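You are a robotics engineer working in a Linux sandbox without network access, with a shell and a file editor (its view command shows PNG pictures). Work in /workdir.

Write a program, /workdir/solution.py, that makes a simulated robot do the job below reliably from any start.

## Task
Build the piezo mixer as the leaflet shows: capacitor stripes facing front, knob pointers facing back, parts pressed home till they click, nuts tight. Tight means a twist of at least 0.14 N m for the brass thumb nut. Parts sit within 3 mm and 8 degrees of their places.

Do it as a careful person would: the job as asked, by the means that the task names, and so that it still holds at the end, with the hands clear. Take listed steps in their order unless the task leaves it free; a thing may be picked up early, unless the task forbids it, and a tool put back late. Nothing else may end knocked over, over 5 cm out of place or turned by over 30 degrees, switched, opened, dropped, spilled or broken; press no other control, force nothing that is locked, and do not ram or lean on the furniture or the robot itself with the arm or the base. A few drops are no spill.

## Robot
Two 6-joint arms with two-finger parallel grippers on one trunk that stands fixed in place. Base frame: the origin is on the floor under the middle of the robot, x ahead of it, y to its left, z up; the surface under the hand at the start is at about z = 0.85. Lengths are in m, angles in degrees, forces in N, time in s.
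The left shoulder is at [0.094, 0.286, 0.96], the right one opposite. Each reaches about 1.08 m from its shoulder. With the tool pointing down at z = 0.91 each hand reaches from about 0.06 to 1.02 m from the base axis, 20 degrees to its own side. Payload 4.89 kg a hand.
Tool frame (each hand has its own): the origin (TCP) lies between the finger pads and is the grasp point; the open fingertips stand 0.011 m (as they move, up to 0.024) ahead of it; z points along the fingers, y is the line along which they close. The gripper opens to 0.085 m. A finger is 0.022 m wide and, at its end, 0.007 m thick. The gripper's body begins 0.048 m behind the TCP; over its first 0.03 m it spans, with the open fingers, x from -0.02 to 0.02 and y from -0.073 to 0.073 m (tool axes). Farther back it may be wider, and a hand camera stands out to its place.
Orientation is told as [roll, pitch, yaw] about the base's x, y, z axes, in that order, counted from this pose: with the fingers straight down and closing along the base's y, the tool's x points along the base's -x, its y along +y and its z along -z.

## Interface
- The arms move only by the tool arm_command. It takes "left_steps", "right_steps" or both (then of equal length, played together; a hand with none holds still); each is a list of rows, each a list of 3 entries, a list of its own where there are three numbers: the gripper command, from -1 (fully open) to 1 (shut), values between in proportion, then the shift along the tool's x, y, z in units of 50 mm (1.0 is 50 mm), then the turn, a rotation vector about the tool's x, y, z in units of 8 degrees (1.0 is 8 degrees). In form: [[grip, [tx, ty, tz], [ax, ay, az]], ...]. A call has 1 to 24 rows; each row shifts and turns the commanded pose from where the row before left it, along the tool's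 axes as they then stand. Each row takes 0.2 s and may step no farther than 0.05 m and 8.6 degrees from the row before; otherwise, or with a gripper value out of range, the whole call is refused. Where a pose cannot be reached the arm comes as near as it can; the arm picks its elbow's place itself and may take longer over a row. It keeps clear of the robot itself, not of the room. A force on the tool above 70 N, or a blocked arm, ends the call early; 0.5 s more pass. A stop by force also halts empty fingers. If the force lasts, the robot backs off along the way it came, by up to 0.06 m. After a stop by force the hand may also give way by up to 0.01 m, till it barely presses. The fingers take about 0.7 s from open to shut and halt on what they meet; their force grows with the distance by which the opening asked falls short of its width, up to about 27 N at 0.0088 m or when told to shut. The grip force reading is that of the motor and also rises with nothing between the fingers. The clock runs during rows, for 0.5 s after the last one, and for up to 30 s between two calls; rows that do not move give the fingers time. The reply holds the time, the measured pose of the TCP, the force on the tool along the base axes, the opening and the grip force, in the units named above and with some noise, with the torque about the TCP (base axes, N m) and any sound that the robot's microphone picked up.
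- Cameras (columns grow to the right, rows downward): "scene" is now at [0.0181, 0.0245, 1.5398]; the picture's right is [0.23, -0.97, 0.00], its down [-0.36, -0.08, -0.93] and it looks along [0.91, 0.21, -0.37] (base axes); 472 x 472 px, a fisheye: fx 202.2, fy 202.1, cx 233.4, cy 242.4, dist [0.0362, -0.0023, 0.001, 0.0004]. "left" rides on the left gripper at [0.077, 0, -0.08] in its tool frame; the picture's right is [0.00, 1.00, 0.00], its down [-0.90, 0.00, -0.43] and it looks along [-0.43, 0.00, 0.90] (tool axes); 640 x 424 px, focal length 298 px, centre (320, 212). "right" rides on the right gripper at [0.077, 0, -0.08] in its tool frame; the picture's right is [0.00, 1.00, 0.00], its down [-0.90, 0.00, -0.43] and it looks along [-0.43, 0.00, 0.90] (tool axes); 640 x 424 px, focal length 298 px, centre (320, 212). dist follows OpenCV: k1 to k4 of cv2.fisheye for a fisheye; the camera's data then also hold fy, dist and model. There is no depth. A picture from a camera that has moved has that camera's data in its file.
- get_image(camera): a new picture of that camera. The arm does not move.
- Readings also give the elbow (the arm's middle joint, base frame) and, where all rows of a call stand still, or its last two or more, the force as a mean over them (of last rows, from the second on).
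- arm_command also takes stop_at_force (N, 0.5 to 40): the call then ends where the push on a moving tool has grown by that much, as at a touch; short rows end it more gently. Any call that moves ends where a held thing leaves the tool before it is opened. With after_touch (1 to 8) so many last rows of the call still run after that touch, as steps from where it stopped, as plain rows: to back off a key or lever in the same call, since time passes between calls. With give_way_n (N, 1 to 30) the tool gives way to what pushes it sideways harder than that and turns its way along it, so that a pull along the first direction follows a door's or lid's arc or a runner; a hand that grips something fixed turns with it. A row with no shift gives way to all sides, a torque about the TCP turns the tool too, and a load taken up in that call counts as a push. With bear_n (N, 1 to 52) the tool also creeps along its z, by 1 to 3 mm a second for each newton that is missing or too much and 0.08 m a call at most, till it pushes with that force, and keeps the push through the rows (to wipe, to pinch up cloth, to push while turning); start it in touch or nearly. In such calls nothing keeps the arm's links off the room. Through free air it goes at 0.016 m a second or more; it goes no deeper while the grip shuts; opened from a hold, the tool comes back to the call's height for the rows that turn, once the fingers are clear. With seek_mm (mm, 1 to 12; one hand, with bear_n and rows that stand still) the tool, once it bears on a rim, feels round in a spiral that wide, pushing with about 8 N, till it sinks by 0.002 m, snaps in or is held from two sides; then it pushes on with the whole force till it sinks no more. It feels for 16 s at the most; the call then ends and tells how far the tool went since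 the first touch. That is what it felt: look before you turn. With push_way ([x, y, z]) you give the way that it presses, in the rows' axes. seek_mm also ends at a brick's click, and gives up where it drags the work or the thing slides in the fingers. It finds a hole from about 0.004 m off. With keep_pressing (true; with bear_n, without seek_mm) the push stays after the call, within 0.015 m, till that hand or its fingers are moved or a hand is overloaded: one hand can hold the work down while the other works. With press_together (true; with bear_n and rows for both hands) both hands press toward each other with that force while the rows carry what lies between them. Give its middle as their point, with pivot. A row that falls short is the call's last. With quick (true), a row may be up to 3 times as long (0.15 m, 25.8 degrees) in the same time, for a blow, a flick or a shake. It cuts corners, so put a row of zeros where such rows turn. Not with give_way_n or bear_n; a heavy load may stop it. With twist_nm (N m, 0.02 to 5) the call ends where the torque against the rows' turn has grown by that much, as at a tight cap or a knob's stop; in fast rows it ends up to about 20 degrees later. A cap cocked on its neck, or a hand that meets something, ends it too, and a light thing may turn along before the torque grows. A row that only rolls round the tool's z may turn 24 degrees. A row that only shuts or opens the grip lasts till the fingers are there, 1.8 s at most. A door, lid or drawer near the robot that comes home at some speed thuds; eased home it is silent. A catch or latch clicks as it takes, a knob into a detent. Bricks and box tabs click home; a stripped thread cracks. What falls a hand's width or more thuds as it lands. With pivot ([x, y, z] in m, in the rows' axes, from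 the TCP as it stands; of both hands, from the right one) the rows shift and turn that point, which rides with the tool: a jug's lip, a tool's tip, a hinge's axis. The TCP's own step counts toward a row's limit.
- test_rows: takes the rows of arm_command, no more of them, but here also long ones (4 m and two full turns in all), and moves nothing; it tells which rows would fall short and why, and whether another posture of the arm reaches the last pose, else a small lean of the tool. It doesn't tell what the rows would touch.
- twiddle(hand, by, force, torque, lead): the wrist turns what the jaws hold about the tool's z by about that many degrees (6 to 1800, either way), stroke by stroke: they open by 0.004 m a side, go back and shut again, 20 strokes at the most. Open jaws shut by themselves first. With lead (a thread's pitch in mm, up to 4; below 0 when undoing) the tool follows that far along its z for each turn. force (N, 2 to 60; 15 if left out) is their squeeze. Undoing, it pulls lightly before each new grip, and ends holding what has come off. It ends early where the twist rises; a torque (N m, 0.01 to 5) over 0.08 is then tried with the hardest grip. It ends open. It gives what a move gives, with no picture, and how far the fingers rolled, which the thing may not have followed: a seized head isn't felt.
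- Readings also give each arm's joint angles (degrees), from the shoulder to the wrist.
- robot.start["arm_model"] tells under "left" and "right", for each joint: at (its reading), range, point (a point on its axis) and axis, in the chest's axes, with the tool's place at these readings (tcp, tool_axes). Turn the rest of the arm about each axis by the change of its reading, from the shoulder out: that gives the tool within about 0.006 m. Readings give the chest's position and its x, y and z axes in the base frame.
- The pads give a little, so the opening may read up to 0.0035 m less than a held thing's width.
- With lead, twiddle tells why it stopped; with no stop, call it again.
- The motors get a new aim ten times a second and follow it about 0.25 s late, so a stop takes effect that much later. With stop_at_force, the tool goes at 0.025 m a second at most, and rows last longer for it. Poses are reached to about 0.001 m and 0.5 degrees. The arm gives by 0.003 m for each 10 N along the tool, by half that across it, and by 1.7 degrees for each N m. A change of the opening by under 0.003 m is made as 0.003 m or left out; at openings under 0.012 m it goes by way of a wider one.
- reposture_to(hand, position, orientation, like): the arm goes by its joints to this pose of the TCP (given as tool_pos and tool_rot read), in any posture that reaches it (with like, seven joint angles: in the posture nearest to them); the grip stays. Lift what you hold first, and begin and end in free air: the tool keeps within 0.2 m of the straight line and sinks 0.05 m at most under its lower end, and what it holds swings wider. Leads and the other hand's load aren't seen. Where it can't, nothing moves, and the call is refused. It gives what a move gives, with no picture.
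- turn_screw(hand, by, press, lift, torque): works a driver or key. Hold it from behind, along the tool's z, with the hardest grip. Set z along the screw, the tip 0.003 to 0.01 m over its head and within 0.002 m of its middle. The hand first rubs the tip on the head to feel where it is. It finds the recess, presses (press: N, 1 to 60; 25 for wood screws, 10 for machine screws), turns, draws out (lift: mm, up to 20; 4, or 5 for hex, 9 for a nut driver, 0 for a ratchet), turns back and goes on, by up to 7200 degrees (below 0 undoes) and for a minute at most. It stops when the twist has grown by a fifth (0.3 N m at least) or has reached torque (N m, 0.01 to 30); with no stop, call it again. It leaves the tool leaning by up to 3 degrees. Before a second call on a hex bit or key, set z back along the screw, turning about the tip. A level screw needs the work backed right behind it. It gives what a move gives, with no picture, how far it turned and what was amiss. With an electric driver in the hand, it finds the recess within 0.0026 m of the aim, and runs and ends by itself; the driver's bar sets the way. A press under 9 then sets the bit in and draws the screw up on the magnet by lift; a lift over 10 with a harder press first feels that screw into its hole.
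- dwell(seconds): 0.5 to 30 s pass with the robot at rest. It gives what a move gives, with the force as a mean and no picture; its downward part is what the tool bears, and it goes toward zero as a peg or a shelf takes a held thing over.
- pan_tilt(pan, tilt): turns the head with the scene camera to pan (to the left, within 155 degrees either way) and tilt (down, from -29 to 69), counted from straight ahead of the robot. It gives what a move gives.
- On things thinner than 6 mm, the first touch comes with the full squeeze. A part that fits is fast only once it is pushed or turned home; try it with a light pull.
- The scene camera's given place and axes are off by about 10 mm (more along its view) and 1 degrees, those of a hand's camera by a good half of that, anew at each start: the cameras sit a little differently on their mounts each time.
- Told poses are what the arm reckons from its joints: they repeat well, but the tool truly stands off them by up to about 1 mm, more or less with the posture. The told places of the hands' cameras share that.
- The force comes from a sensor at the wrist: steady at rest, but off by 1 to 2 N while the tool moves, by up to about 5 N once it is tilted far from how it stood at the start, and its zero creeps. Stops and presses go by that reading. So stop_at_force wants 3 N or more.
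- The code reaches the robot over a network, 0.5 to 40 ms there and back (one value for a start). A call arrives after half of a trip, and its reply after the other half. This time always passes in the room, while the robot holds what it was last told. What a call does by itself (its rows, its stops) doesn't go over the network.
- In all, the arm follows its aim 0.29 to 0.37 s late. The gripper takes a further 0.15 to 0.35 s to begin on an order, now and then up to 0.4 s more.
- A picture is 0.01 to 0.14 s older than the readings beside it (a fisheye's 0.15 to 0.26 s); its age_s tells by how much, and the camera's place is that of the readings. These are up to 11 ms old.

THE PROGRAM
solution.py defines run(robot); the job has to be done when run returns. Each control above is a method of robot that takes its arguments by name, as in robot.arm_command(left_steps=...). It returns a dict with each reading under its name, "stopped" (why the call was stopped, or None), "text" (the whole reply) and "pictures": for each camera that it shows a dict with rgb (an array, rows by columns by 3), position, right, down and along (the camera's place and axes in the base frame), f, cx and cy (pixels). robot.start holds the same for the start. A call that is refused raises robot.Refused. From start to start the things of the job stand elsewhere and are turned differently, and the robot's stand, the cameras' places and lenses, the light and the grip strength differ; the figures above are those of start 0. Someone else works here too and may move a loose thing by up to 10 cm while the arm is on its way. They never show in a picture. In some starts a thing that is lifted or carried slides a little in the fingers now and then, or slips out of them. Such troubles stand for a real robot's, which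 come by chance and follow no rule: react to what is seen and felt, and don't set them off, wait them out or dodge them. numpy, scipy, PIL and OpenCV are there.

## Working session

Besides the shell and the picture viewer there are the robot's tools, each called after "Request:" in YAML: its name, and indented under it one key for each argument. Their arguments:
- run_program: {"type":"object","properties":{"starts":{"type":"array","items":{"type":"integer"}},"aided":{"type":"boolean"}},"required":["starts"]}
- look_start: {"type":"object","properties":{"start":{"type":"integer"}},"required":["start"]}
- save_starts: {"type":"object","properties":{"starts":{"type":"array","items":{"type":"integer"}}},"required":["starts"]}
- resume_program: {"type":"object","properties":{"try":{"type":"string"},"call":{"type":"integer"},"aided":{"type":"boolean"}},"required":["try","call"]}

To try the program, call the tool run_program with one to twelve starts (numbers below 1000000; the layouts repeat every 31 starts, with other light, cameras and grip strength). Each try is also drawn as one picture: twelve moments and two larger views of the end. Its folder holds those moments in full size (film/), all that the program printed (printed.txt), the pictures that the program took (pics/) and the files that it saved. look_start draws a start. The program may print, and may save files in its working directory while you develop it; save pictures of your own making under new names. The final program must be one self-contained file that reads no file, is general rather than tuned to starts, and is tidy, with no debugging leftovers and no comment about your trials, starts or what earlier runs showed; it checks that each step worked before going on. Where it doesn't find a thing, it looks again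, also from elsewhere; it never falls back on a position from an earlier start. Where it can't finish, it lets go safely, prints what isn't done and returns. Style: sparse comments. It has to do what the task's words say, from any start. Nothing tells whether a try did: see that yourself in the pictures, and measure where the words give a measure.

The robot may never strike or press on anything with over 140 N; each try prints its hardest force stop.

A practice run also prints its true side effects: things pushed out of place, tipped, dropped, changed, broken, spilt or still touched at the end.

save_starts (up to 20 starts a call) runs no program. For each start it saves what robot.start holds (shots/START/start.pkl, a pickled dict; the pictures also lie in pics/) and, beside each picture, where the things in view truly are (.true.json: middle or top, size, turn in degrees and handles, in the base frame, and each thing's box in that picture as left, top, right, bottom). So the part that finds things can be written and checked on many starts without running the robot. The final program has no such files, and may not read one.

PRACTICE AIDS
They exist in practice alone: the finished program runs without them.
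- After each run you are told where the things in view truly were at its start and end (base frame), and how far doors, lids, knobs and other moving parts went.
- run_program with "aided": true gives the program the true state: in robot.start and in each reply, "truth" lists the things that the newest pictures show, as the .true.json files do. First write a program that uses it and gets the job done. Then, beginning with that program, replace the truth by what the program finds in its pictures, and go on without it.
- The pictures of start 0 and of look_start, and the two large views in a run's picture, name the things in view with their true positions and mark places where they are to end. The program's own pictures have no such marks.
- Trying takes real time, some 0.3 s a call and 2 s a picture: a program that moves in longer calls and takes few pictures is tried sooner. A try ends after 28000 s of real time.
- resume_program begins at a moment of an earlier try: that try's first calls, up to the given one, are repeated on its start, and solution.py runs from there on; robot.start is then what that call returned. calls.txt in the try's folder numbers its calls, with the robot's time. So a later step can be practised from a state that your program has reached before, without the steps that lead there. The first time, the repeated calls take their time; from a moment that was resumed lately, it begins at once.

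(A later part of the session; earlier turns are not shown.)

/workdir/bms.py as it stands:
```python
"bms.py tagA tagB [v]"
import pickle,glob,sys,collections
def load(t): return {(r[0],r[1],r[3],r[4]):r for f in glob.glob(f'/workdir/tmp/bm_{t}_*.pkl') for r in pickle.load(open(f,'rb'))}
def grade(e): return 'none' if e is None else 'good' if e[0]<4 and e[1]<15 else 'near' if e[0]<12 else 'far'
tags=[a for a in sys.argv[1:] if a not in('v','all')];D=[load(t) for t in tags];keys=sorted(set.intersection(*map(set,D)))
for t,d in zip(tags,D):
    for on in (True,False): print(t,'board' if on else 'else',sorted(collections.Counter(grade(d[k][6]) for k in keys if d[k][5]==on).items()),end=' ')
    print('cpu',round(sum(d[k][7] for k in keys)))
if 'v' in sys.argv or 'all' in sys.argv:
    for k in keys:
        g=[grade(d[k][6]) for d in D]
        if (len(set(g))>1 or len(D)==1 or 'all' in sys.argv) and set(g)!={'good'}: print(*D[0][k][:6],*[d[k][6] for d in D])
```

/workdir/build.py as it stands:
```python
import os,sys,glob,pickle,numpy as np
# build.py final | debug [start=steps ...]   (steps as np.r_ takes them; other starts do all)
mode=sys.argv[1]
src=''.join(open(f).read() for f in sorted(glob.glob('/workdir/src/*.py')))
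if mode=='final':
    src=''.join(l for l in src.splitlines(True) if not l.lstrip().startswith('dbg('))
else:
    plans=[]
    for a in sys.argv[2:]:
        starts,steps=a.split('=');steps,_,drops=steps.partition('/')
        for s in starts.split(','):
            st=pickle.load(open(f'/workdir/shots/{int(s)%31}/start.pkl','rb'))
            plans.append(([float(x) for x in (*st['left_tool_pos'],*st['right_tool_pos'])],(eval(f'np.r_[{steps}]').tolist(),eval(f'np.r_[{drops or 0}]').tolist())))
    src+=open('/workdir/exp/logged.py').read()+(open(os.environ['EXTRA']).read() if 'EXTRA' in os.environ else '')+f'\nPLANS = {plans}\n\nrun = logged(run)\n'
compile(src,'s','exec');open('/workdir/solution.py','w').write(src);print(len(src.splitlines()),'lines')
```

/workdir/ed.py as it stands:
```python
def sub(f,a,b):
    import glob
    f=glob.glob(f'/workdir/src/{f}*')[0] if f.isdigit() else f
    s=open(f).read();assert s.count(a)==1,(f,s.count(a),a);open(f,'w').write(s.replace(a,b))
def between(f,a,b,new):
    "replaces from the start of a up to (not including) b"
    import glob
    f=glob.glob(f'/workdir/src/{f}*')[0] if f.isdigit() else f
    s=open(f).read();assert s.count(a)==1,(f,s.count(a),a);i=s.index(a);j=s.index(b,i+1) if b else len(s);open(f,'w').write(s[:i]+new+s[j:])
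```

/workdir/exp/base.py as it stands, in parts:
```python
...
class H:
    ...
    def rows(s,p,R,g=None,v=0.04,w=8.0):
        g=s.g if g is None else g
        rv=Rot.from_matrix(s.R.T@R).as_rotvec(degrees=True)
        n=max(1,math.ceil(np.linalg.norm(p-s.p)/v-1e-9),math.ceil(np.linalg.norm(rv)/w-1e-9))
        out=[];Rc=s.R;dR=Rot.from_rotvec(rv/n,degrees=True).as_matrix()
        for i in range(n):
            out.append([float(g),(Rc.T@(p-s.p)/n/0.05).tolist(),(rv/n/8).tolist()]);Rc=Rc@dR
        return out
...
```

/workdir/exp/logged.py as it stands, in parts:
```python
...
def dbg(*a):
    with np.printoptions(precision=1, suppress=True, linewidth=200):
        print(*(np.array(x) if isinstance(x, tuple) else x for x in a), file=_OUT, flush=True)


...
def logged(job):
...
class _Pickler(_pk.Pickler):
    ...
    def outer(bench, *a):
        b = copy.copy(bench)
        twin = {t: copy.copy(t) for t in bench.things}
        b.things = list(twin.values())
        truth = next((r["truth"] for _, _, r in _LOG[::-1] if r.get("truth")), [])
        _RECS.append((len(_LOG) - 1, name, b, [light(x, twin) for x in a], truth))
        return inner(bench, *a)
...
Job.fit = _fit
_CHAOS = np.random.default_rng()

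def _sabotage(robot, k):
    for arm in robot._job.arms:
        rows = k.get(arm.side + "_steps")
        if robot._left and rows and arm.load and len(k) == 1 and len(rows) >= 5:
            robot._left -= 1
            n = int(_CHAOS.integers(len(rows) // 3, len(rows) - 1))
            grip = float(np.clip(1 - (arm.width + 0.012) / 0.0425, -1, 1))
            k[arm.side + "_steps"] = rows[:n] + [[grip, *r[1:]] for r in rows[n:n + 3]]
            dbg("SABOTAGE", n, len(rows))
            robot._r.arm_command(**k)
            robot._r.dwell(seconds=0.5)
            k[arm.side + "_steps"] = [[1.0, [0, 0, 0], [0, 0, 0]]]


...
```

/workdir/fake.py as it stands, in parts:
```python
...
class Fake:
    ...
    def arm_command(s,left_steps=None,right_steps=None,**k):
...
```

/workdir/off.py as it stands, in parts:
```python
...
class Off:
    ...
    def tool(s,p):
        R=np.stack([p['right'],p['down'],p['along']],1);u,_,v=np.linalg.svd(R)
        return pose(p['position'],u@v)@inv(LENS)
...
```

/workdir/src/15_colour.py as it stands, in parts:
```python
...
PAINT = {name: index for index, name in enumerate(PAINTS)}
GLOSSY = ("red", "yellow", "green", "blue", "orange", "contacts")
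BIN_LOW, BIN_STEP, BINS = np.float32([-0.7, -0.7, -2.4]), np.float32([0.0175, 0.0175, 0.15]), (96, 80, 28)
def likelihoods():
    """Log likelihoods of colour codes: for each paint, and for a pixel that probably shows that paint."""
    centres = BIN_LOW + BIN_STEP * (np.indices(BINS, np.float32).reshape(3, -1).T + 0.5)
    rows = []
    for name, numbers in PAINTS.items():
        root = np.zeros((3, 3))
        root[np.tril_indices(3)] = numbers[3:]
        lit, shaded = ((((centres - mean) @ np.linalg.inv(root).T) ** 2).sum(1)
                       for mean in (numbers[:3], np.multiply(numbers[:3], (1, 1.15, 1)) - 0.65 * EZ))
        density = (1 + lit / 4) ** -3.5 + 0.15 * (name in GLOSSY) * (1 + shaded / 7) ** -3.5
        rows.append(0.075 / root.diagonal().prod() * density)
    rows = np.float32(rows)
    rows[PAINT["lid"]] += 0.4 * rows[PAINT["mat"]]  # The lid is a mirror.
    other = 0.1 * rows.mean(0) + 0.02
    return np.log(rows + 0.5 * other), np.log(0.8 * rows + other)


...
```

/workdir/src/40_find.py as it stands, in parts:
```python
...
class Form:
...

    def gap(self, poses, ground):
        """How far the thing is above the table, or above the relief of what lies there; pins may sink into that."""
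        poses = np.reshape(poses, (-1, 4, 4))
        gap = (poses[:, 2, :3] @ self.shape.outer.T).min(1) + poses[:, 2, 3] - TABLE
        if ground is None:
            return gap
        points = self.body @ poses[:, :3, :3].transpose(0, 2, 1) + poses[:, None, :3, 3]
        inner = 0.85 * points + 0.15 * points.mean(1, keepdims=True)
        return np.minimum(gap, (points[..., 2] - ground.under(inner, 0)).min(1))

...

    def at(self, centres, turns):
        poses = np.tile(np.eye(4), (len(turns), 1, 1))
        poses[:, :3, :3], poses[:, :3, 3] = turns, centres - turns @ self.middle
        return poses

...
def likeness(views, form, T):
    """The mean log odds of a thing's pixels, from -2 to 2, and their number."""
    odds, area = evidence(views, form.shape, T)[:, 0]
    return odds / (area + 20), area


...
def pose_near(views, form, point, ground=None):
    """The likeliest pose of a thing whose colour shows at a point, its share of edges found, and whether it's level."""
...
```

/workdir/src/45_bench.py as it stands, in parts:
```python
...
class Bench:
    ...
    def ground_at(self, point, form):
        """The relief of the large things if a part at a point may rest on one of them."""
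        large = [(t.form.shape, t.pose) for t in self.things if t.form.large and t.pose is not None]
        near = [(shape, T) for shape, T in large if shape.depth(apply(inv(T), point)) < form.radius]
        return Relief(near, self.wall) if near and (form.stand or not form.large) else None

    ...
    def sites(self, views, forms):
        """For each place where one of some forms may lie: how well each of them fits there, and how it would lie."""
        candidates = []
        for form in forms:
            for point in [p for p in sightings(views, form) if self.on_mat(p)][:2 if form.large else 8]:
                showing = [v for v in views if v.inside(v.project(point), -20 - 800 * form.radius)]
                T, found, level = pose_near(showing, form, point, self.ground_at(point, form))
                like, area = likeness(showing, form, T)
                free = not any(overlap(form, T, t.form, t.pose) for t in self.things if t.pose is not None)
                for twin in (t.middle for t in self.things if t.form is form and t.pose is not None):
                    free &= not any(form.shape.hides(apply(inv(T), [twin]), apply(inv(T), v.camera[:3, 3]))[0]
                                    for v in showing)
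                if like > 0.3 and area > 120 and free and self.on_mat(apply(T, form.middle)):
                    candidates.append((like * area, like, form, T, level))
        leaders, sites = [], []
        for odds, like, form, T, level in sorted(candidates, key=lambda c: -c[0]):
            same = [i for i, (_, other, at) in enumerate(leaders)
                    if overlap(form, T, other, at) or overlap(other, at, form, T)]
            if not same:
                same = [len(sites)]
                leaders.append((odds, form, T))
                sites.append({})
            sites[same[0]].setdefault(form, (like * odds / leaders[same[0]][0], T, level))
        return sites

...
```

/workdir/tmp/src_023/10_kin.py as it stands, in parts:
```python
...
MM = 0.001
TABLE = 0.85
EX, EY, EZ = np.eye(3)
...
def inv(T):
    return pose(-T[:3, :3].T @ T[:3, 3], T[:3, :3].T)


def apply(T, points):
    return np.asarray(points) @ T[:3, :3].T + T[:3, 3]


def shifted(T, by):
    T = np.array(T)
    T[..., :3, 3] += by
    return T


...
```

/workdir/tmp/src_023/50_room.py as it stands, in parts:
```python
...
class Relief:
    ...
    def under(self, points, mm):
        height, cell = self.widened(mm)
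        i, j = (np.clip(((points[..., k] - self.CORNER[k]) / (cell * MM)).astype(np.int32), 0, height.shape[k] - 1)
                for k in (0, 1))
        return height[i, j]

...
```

```bash
cd /workdir && cat src/60_arm.py src/25_parts.py
```

```text
class Arm:
    def __init__(self, robot, side):
        self.robot, self.side = robot, side
        self.grip, self.mount, self.tint = -1.0, LENS, None
        self.load, self.held, self.width, self.clicked = None, np.eye(4), 0.0, False
        self.read(robot.start)

    def read(self, reply):
        side = self.side
        turn = Rotation.from_euler("xyz", reply[f"{side}_tool_rot"], degrees=True).as_matrix()
        self.tool = pose(reply[f"{side}_tool_pos"], turn @ DOWN)
        self.joints = np.array(reply[f"{side}_joint angles"])[[0, 1, 3, 4, 5, 6]]
        self.opening = float(np.clip(reply[f"{side}_gripper_width"], 0, 0.085))
        self.squeeze = reply[f"{side}_gripper_force"]
        self.stopped = reply["stopped"] or ""
        self.clicked |= any(sound in str(reply.get("heard")) for sound in ("snap", "click"))
        if self.load:
            self.load.pose = self.tool @ self.held

    @property
    def dropped(self):
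        return self.load and (self.opening < self.width / 4 or "left the tool" in self.stopped)

    def follow(self, tools, rest=0, **options):
        """Moves through tool poses, then stands still for so many rows; false if it was stopped."""
        steps = [inv(a) @ b for a, b in zip([self.tool, *tools], tools)] + [np.eye(4)] * rest
        rows = [[self.grip, (s[:3, 3] / 0.05).tolist(), (rotvec(s[:3, :3]) / 8).tolist()] for s in steps]
        return self.send(rows, **options)

    def send(self, rows, **options):
        for first in range(0, len(rows), 24):
            self.read(self.robot.arm_command(**{f"{self.side}_steps": rows[first:first + 24]}, **options))
            if self.dropped:
                raise Trouble(f"the {self.load.name} slipped out of the fingers")
            if self.stopped:
                return False
        return True

    def roll(self, degrees, **options):
        count = math.ceil(abs(degrees) / 23.9)
        return self.send([[self.grip, [0, 0, 0], [0, 0, degrees / count / 8]]] * count, **options)

    def swivel(self, point, degrees, step, **options):
        """Turns the tool about the vertical through a point."""
        angles = np.linspace(0, degrees, math.ceil(abs(degrees) / step) + 1)[1:]
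        return self.follow([pose(point, rot(EZ, angle)) @ pose(-point) @ self.tool for angle in angles], **options)

    def move(self, goal, step=0.03, rest=0, **options):
        return self.follow(line(self.tool, goal, step), rest, **options)

    def settle(self, goal):
        for _ in range(2):
            if gap_between(self.tool, goal)[0] > 0.5 * MM:
                self.move(goal, stop_at_force=6)

    def set_opening(self, opening):
        self.grip = float(np.clip(1 - opening / 0.0425, -1, 1))

    def jaws(self, opening):
        self.set_opening(opening)
        self.follow([], rest=1)

    def grasp(self, thing, carry):
        """Shuts the jaws, which centre the thing and lay it flat between them."""
        self.jaws(0)
        if not (carry.width / 4 if carry.loose else carry.width - 4 * MM) < self.opening < carry.width + 4 * MM:
            raise Trouble(f"the fingers didn't close on the {thing.name} as expected")
        off = inv(self.tool) @ thing.pose @ carry.grasp
        self.held = pose(off[:3, 3] * (1, 0, 1), rot(EY, rotvec(off[:3, :3])[1])) @ inv(carry.grasp)
        self.load, self.width = thing, carry.width
        thing.pose = self.tool @ self.held

    def release(self, gap=RELEASE_GAP):
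        self.load = None
        self.jaws(self.width + 2 * gap)

    def load_points(self):
        return apply(self.held, self.load.form.body) if self.load else None

    def press(self, force, rest=6, way=(), **options):
        """Pushes straight down."""
        self.follow(list(way), rest, bear_n=force, push_way=(-self.tool[2, :3]).tolist(), **options)

    def seek(self, force, mm, undo_drift):
        """Feels for a hole and presses into it. Caught pins tip a part in the fingers; going back rights it."""
        start = self.tool
        self.press(force, seek_mm=mm)
        drift = (self.tool - start)[:3, 3] * (1, 1, 0)
        if undo_drift and not self.clicked and np.linalg.norm(drift) > 1.2 * MM:
            self.press(6, 2, line(self.tool, shifted(self.tool, 0.6 * MM * unit(drift) - drift), MM))

    def tug(self):
        """Eases off and pulls up lightly, twice, as the first pull may only end the push; true if the load is fast."""
        self.press(1, rest=5)
        return not any(self.move(shifted(self.tool, 5 * MM * EZ), MM, stop_at_force=4) for _ in range(2))

    def look(self):
        return self.view(self.robot.get_image(camera=self.side)["pictures"][self.side])

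    def view(self, picture):
        view = View(picture, self.tool, self.mount, self.tint)
        view.hands, self.tint = [(finger_shape(round(self.opening / MM)), self.tool)], view.tint
        return view

    def calibrate(self):
        """Finds how the camera sits on its mount from the open fingers in the first picture."""
        tips = Shape(fingertip_solids(self.opening), 1, 20)
        view = View(self.robot.start["pictures"][self.side], self.tool, LENS, np.ones(3))
        view.mount = rough_mount(view, tips)
        seen, _ = fit_edges([view], tips, self.tool, spread(10, 0.7), (2, 1.2, 0.8))
        self.mount = inv(seen) @ view.camera


@functools.cache
def finger_shape(opening_mm):
    return Shape(finger_solids(opening_mm * MM), 50, 50)


# Shapes in mm. The chassis' x runs to the mixer's right, its y to the back; z starts at the table.
COLOURS = ("red", "yellow", "green", "blue")
CHANNEL_X = dict(zip(COLOURS, (-80, -44, -8, 28)))
BOARD, SOCKET_TOP, SLOT_TOP, POST_TOP, STUD_TOP, SHAFT_TOP = 17.6, 25.6, 26.6, 59.6, 71.3, 73.3
CAP_SOCKETS = ((8, 52), (50, 52))
MODULE_SOCKET = (82, 12)
BATTERY_BAY = (-62, 52)
POSTS = ((-117, -62), (117, -62), (117, 62), (-117, 62))
SHAFTS = {**{c: (x, -46) for c, x in CHANNEL_X.items()}, "black": (74, -36)}
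ACROSS = pose(R=np.array([EY, EZ, EX]).T)
NUT_OVER = pose(10 * MM * EZ, rot(EX, 180))
LENS = pose((0.077, 0, -0.08), np.array([[0, -0.9031, -0.4295], [1, 0, 0], [0, -0.4295, 0.9031]]))


def chassis_solids():
    solids = [box(0, 0, 260, 150, 0, 14, "black"), box(0, 0, 250, 140.3, 16, BOARD, "board"),
              box(0, -73.5, 260, 3, 14, 35, "black")]
    for colour, x in CHANNEL_X.items():
        solids += [box(x, 0, 10.2, 40, BOARD, SLOT_TOP, "black"), patch(x, -27.5, 14, 7, BOARD, colour),
                   patch(x, 0, 1.8, 30, SLOT_TOP, "black")]
    for x, y in CAP_SOCKETS:
        solids += [box(x, y, 24.2, 24.2, BOARD, SOCKET_TOP, "white")]
        solids += [spot(x, y + dy, 2.3, SOCKET_TOP, "black") for dy in (-5, 5)]
    x, y = MODULE_SOCKET
    solids += [box(x, y, 30.3, 30.3, BOARD, SOCKET_TOP, "white")]
    solids += [spot(x + dx, y + dy, 2.3, SOCKET_TOP, "black") for dx in (-9, 9) for dy in (-9, 9)]
    x, y = BATTERY_BAY
    for end in (-1, 1):
        solids += [box(x + 25.8 * end, y, 2, 31, BOARD, 24.4, "black")]
        solids += [box(x + 20 * end, y + dy, 12, 2, BOARD, 24.4, "black") for dy in (-14.6, 14.6)]
    solids += [box(x + 27.6, y, 1.4, 22, BOARD, 33.6, "steel")]
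    for x, y in POSTS:
        solids += [drum(x, y, 11, BOARD, POST_TOP, "brass", 6), drum(x, y, 4.5, POST_TOP, STUD_TOP, "steel")]
    for x, y in SHAFTS.values():
        solids += [box(x, y, 13, 13, BOARD, 49.4, "teal"), drum(x, y, 8, 49.4, 62, "steel"),
                   drum(x, y, 5.8, 62, SHAFT_TOP, "steel"), box(x, -64, 16, 16, BOARD, 33.6, "black")]
    return solids


def panel_solids():
    solids = [box(0, 0, 260.2, 150, 0.4, 2, "grey"), box(0, 6, 53, 29.9, 2, 21.6, "black"),
              patch(0, 6, 48.3, 26.3, 21.6, "cream")]
    solids += [spot(x, y, 6, 2, "black") for x, y in POSTS]
    solids += [spot(x, y, 10.6, 2, "black") for x, y in SHAFTS.values()]
    return solids + [patch(x, -66, 20, 6, 2, colour) for colour, x in CHANNEL_X.items()]


def battery_solids():
    return [box(-6.8, 0, 31.6, 26.2, 0.1, 16.9, "teal"), box(15.75, 0, 13.5, 26.2, 0.1, 16.9, "white"),
            box(24.5, 0, 3, 18, 5.5, 11.5, "steel", seen=False)]


def capacitor_solids():
    """The stripe faces -y; z starts at the can's foot."""
    arc = [(11 * math.sin(a), -11 * math.cos(a)) for a in np.radians(np.linspace(-32, 32, 5))]
    return [drum(0, 0, 21.2, 0, 24, "purple"), Solid([*arc, (4.5, -7.2), (-4.5, -7.2)], 0.3, 24.9, "white"),
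            spot(0, 0, 17.2, 24.9, "lid"),
            drum(0, -5, 1.8, -7, 0, "pin", seen=False), drum(0, 5, 1.8, -7, 0, "pin", seen=False)]


def module_solids():
    pins = [drum(x, y, 1.8, -7, 0, "brass", seen=False) for x in (-9, 9) for y in (-9, 9)]
    return [box(0, 0, 27.7, 27.7, 0.5, 16, "orange"), *pins]


def card_solids(colour):
    """The faces lie along x; z starts at the collar's foot."""
    return [box(0, 0, 11.55, 34, 6.7, 27.85, colour), box(0, 0, 8.5, 38.6, 0, 2.9, "black"),
            box(0, 0, 1.6, 39, 2.2, 26.8, "board"), box(0, 0, 1.6, 29.4, -7.1, 1, "contacts")]


def nut_solids():
    hole = spot(0, 0, 5.5, 10, "black")
    return [drum(0, 0, 20, 0, 10, "brass"), hole, hole.moved(NUT_OVER)]


def knob_solids(colour, across):
    """The pointer faces +y."""
    return [drum(0, 0, across, 0, 14.5, colour), drum(0, 0, across - 1.4, 12, 15.55, colour),
            patch(0, across / 4 - 0.1, 2.5, across / 2 + 0.2, 15.7, "white"),
            box(0, across / 2 - 0.6, 2.5, 2, 2, 15.6, "white"), drum(0, 0, 6, -0.05, 1, "black", seen=False)]


def rack_solids():
    slits = [patch(x, 41.5, 2, 30, 14, "black") for x in (-49.5, -16.5, 16.5, 49.5)]
    return [box(0, 0, 136, 124, 0, 3, "pink"), box(0, -35.5, 136, 53, 3, 14, "pink"),
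            box(0, 41, 136, 42, 3, 14, "pink"), *slits]


def finger_reach(opening):
    """How far the fingertips stand ahead of the TCP."""
    return (np.sqrt(57.5**2 - (opening / MM / 2 - 5.5) ** 2) - 33) * MM


def fingertip_solids(opening):
    half, tip = opening / MM / 2, finger_reach(opening) / MM
    corner = [(6 + 5 * math.cos(a), tip - 5 + 5 * math.sin(a)) for a in np.radians((0, 30, 60, 90))]
    outline = [(-11, tip - 37.5), (11, tip - 37.5), *corner, *[(-x, z) for x, z in corner[::-1]]]
    upright = pose(R=rot(EX, 90))
    layers = ((half, half + 1.4), (half + 1.4, half + 6.6))
    return [Solid(outline, *sorted((s * a, s * b)), "pad", at=upright) for s in (-1, 1) for a, b in layers]


def finger_solids(opening, shut=None):
    """Both fingers with their links, as they sweep from opening to shut; the first four are the fingertips."""
    shut = opening if shut is None else shut
    inner, half, tip, back = shut / MM / 2, opening / MM / 2, finger_reach(shut) / MM, finger_reach(opening) / MM
    layers = ((11, [(inner, back - 38), (half + 8, back - 38), (half + 7, tip), (inner, tip)]),
              (10, [(half + 6, back - 47), (half + 31, back - 47), (half + 10, back - 13), (half + 6, back - 10)]),
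              (14, [(inner, back - 51), (half + 32, back - 57), (half + 31, back - 47), (half + 22, back - 33),
                    (inner, back - 37)]),
              (20, [(6, -90), (62, -90), (max(62, half + 31), -72), (half + 31, back - 54), (inner, back - 50),
                    (6, -70)]))
    return [Solid(hull(np.array(outline) * (s, 1)), -width, width, "pad", at=ACROSS)
            for width, outline in layers for s in (-1, 1)]


def body_solids():
    return [box(0, 0, 60, 76, -142, -68, "pad"), drum(0, 0, 78, -150, -90, "pad"),
            box(-38, 0, 26, 32, -117, -78, "pad"), box(0, 0, 30, 30, -28, 2, "pad", at=LENS),
            box(55, 0, 60, 16, -125, -95, "pad")]
```

```bash
cd /workdir && export OMP_NUM_THREADS=1 PYTHONPATH=/workdir:$PYTHONPATH && python - <<'E'
from ed import *
between('40','    def gap(self','    def at(self','''    def gap(self, poses, ground, pins=False):
        """How far the thing is above the table, or its body (else its pins) above the relief of what lies there."""
        poses = np.reshape(poses, (-1, 4, 4))
        gap = (poses[:, 2, :3] @ self.shape.outer.T).min(1) + poses[:, 2, 3] - TABLE
        if ground is None:
            return gap
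        points = (self.shape.outer if pins else self.body) @ poses[:, :3, :3].transpose(0, 2, 1) + poses[:, None, :3, 3]
        inner = 0.85 * points + 0.15 * points.mean(1, keepdims=True)
        return np.minimum(gap, (points[..., 2] - ground.under(inner, 0)).min(1))

    def rested(self, poses, ground=None, level=True):
        """The poses set on the ground; those that aren't level may stay a little above it, or stand on their pins."""
        gap, wanted = self.gap(poses, ground), self.stand
        if not level:
            wanted = np.clip(gap, 0, np.maximum(2 * self.stand + 4 * MM, gap - self.gap(poses, ground, True) + MM))
        return shifted(poses, (wanted - gap)[:, None] * EZ)

''')
sub('45','''                T, found, level = pose_near(showing, form, point, self.ground_at(point, form))
                like, area = likeness(showing, form, T)
''','''                ground = self.ground_at(point, form)
                T, found, level = pose_near(showing, form, point, ground)
                like, area = likeness(showing, form, T)
                like += 3.5 * min(found - 0.5, 0 if ground is None else 0.2)
''')
sub('15','GLOSSY = (','SHADED = (');sub('15','name in GLOSSY','name in SHADED')
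sub('exp/logged.py','''        if robot._left and rows and arm.load and len(k) == 1 and len(rows) >= 5:
''','''        over = arm.load and not arm.load.form.large and robot._job.mixer.pose is not None and (np.abs(apply(inv(robot._job.mixer.pose), arm.load.middle)[:2]) < (0.125, 0.07)).all()
        seated = over and any(f.name == "line_up" for f in _tb.extract_stack())
        if BOARD_DROPS:
            if robot._left and rows and seated and "stop_at_force" in k and _CHAOS.random() < 0.5:
                robot._left -= 1
                n = int(_CHAOS.integers(0, len(rows) + 1))
                grip = float(np.clip(1 - (arm.width + 0.012) / 0.0425, -1, 1))
                off = [arm.grip, [*_CHAOS.normal(0, 0.06, 2).tolist(), 0.0], [*_CHAOS.normal(0, 0.5, 2).clip(-.7, .7).tolist(), 0.0]]
                dbg("SABOTAGE", n, len(rows))
                robot._r.arm_command(**{arm.side + "_steps": [off] + rows[:min(n, 20)] + [[grip, [0, 0, 0], [0, 0, 0]]]}, stop_at_force=6)
                robot._r.arm_command(**{arm.side + "_steps": [[grip, [0, 0, 0], [0, 0, 0]]]})
                robot._r.arm_command(**{arm.side + "_steps": [[grip, (arm.tool[2, :3] * 0.5).tolist(), [0, 0, 0]]]})
                k.clear()
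                k[arm.side + "_steps"] = [[1.0, [0, 0, 0], [0, 0, 0]]]
        elif robot._left and rows and arm.load and len(k) == 1 and len(rows) >= 5:
''')
sub('exp/logged.py','_CHAOS = np','BOARD_DROPS = True\n_CHAOS = np')
E
time (python bm.py g2 0 2 & python bm.py g2 1 2; wait) && python bms.py old g1 g2 && python bms.py g1 g2 v | tail -n +3
```

```text
old board [('far', 8), ('good', 19), ('near', 13), ('none', 5)] old else [('far', 6), ('good', 152), ('near', 19), ('none', 7)] cpu 127
g1 board [('far', 6), ('good', 24), ('near', 12), ('none', 3)] g1 else [('far', 7), ('good', 157), ('near', 13), ('none', 7)] cpu 332
g2 board [('good', 33), ('near', 11), ('none', 1)] g2 else [('far', 3), ('good', 161), ('near', 14), ('none', 6)] cpu 352
016_start13 113 1 module 0 False (3.7, 180) (1.2, 5)
018_start10 107 2 capacitor 90 False (162.8, 63) (1.1, 0)
018_start10 210 1 capacitor 111 True (2.7, 21) (3.5, 2)
018_start13 106 1 capacitor 102 True (93.6, 65) (1.2, 8)
018_start13 110 2 capacitor 102 True (6.3, 12) (0.7, 12)
018_start13 203 1 capacitor 90 False (255.1, 43) (8.7, 90)
018_start13 383 2 module 90 True (6.9, 0) (1.0, 0)
018_start5 152 1 capacitor 68 True (132.2, 11) (8.7, 112)
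018_start5 154 1 capacitor 68 True (107.4, 8) (4.7, 0)
019_start14 55 2 capacitor 90 False (3.9, 17) (0.4, 3)
019_start19 114 1 capacitor 57 False (148.1, 57) (5.0, 68)
019_start19 118 2 capacitor 57 False None (4.4, 13)
020_start30 39 2 capacitor 90 False (102.2, 90) (1.9, 2)
020_start30 77 2 capacitor 97 True (111.2, 7) (1.2, 3)
020_start45 39 2 capacitor 90 False (5.7, 21) (0.4, 0)
020_start45 199 2 module 1 True (8.4, 174) (1.6, 0)
021_start43 108 1 capacitor 90 True (100.1, 90) (1.3, 0)
021_start43 116 2 capacitor 90 True None (1.0, 0)
021_start45 224 2 capacitor 90 False (1.5, 2) (2.4, 16)
023_start107 465 1 green card 37 True (3.9, 11) (6.9, 2)
023_start107 473 1 green card 37 True None (2.1, 1)
023_start107 490 1 green card 37 True (133.1, 34) (1.4, 2)
real	3m33.201s
user	6m57.104s
sys	0m1.189s
```

```bash
cd /workdir && export OMP_NUM_THREADS=1 PYTHONPATH=/workdir:$PYTHONPATH && python build.py debug 1,3=0:4/1 5,14=4:8/1 8=1,2,3,4/1 10=8,9,10,13,14/0,1,1,1,1 12=8,11,12,15,17/0,1,1,1,1 16=0,3,6,7/1 20=8,9,13,16,17/0,1,1,1,1 24=1,2,5,6/1 && cat sm2.py sh.sh
```

```text
2363 lines
"sm2.py runprefix : only the steps where something unusual happened"
import sys,subprocess,re
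for l in subprocess.run([sys.executable,'/workdir/sm.py',sys.argv[1]],capture_output=True,text=True).stdout.splitlines():
    head,_,rest=l.partition('] ')
    print(head+']',' | '.join(p for p in rest.split(' | ') if re.search(r'!!|noclick|tap|guess|doubt|CRASH|T .*T |~ .*~ |y\S+ y\S+ y',p)))
#!/bin/bash
# sh.sh run [from-regex] [lines] : compact log, without plain moves and pictures
f=$(ls -d runs/$1*|head -1)/out.txt
sed -n "/${2:-=====}/,\$p" $f | grep -vE "^#[0-9]+ pic" | grep -E "^[^#]|stopped|heard|went|twiddle${ALL:+|.}" | sed -E "s/'left_steps'/L/; s/'right_steps'/R/; s/'stop_at_force'/sf/; s/stopped in row ([0-9]+) \((left|right) hand\): the force on the tool changed by as much as was asked/STOP@\1/; s/; the commanded pose.*//; s/np.float64//g; s/the (left|right) tool went since the first touch/went/; s/stopped in row [0-9]+ \([a-z]+ hand\)://; s/it sank and bears again, or is held from two sides/SANK/; s/ r[0-9.]+ //; s/array//g; s/-0\. /0 /g; s/\. / /g; s/\.\]/]/g; s/ +/ /g; s/\[ /[/g; s/capacitor/cap/" | cut -c1-${W:-200} | head -${3:-60}
```

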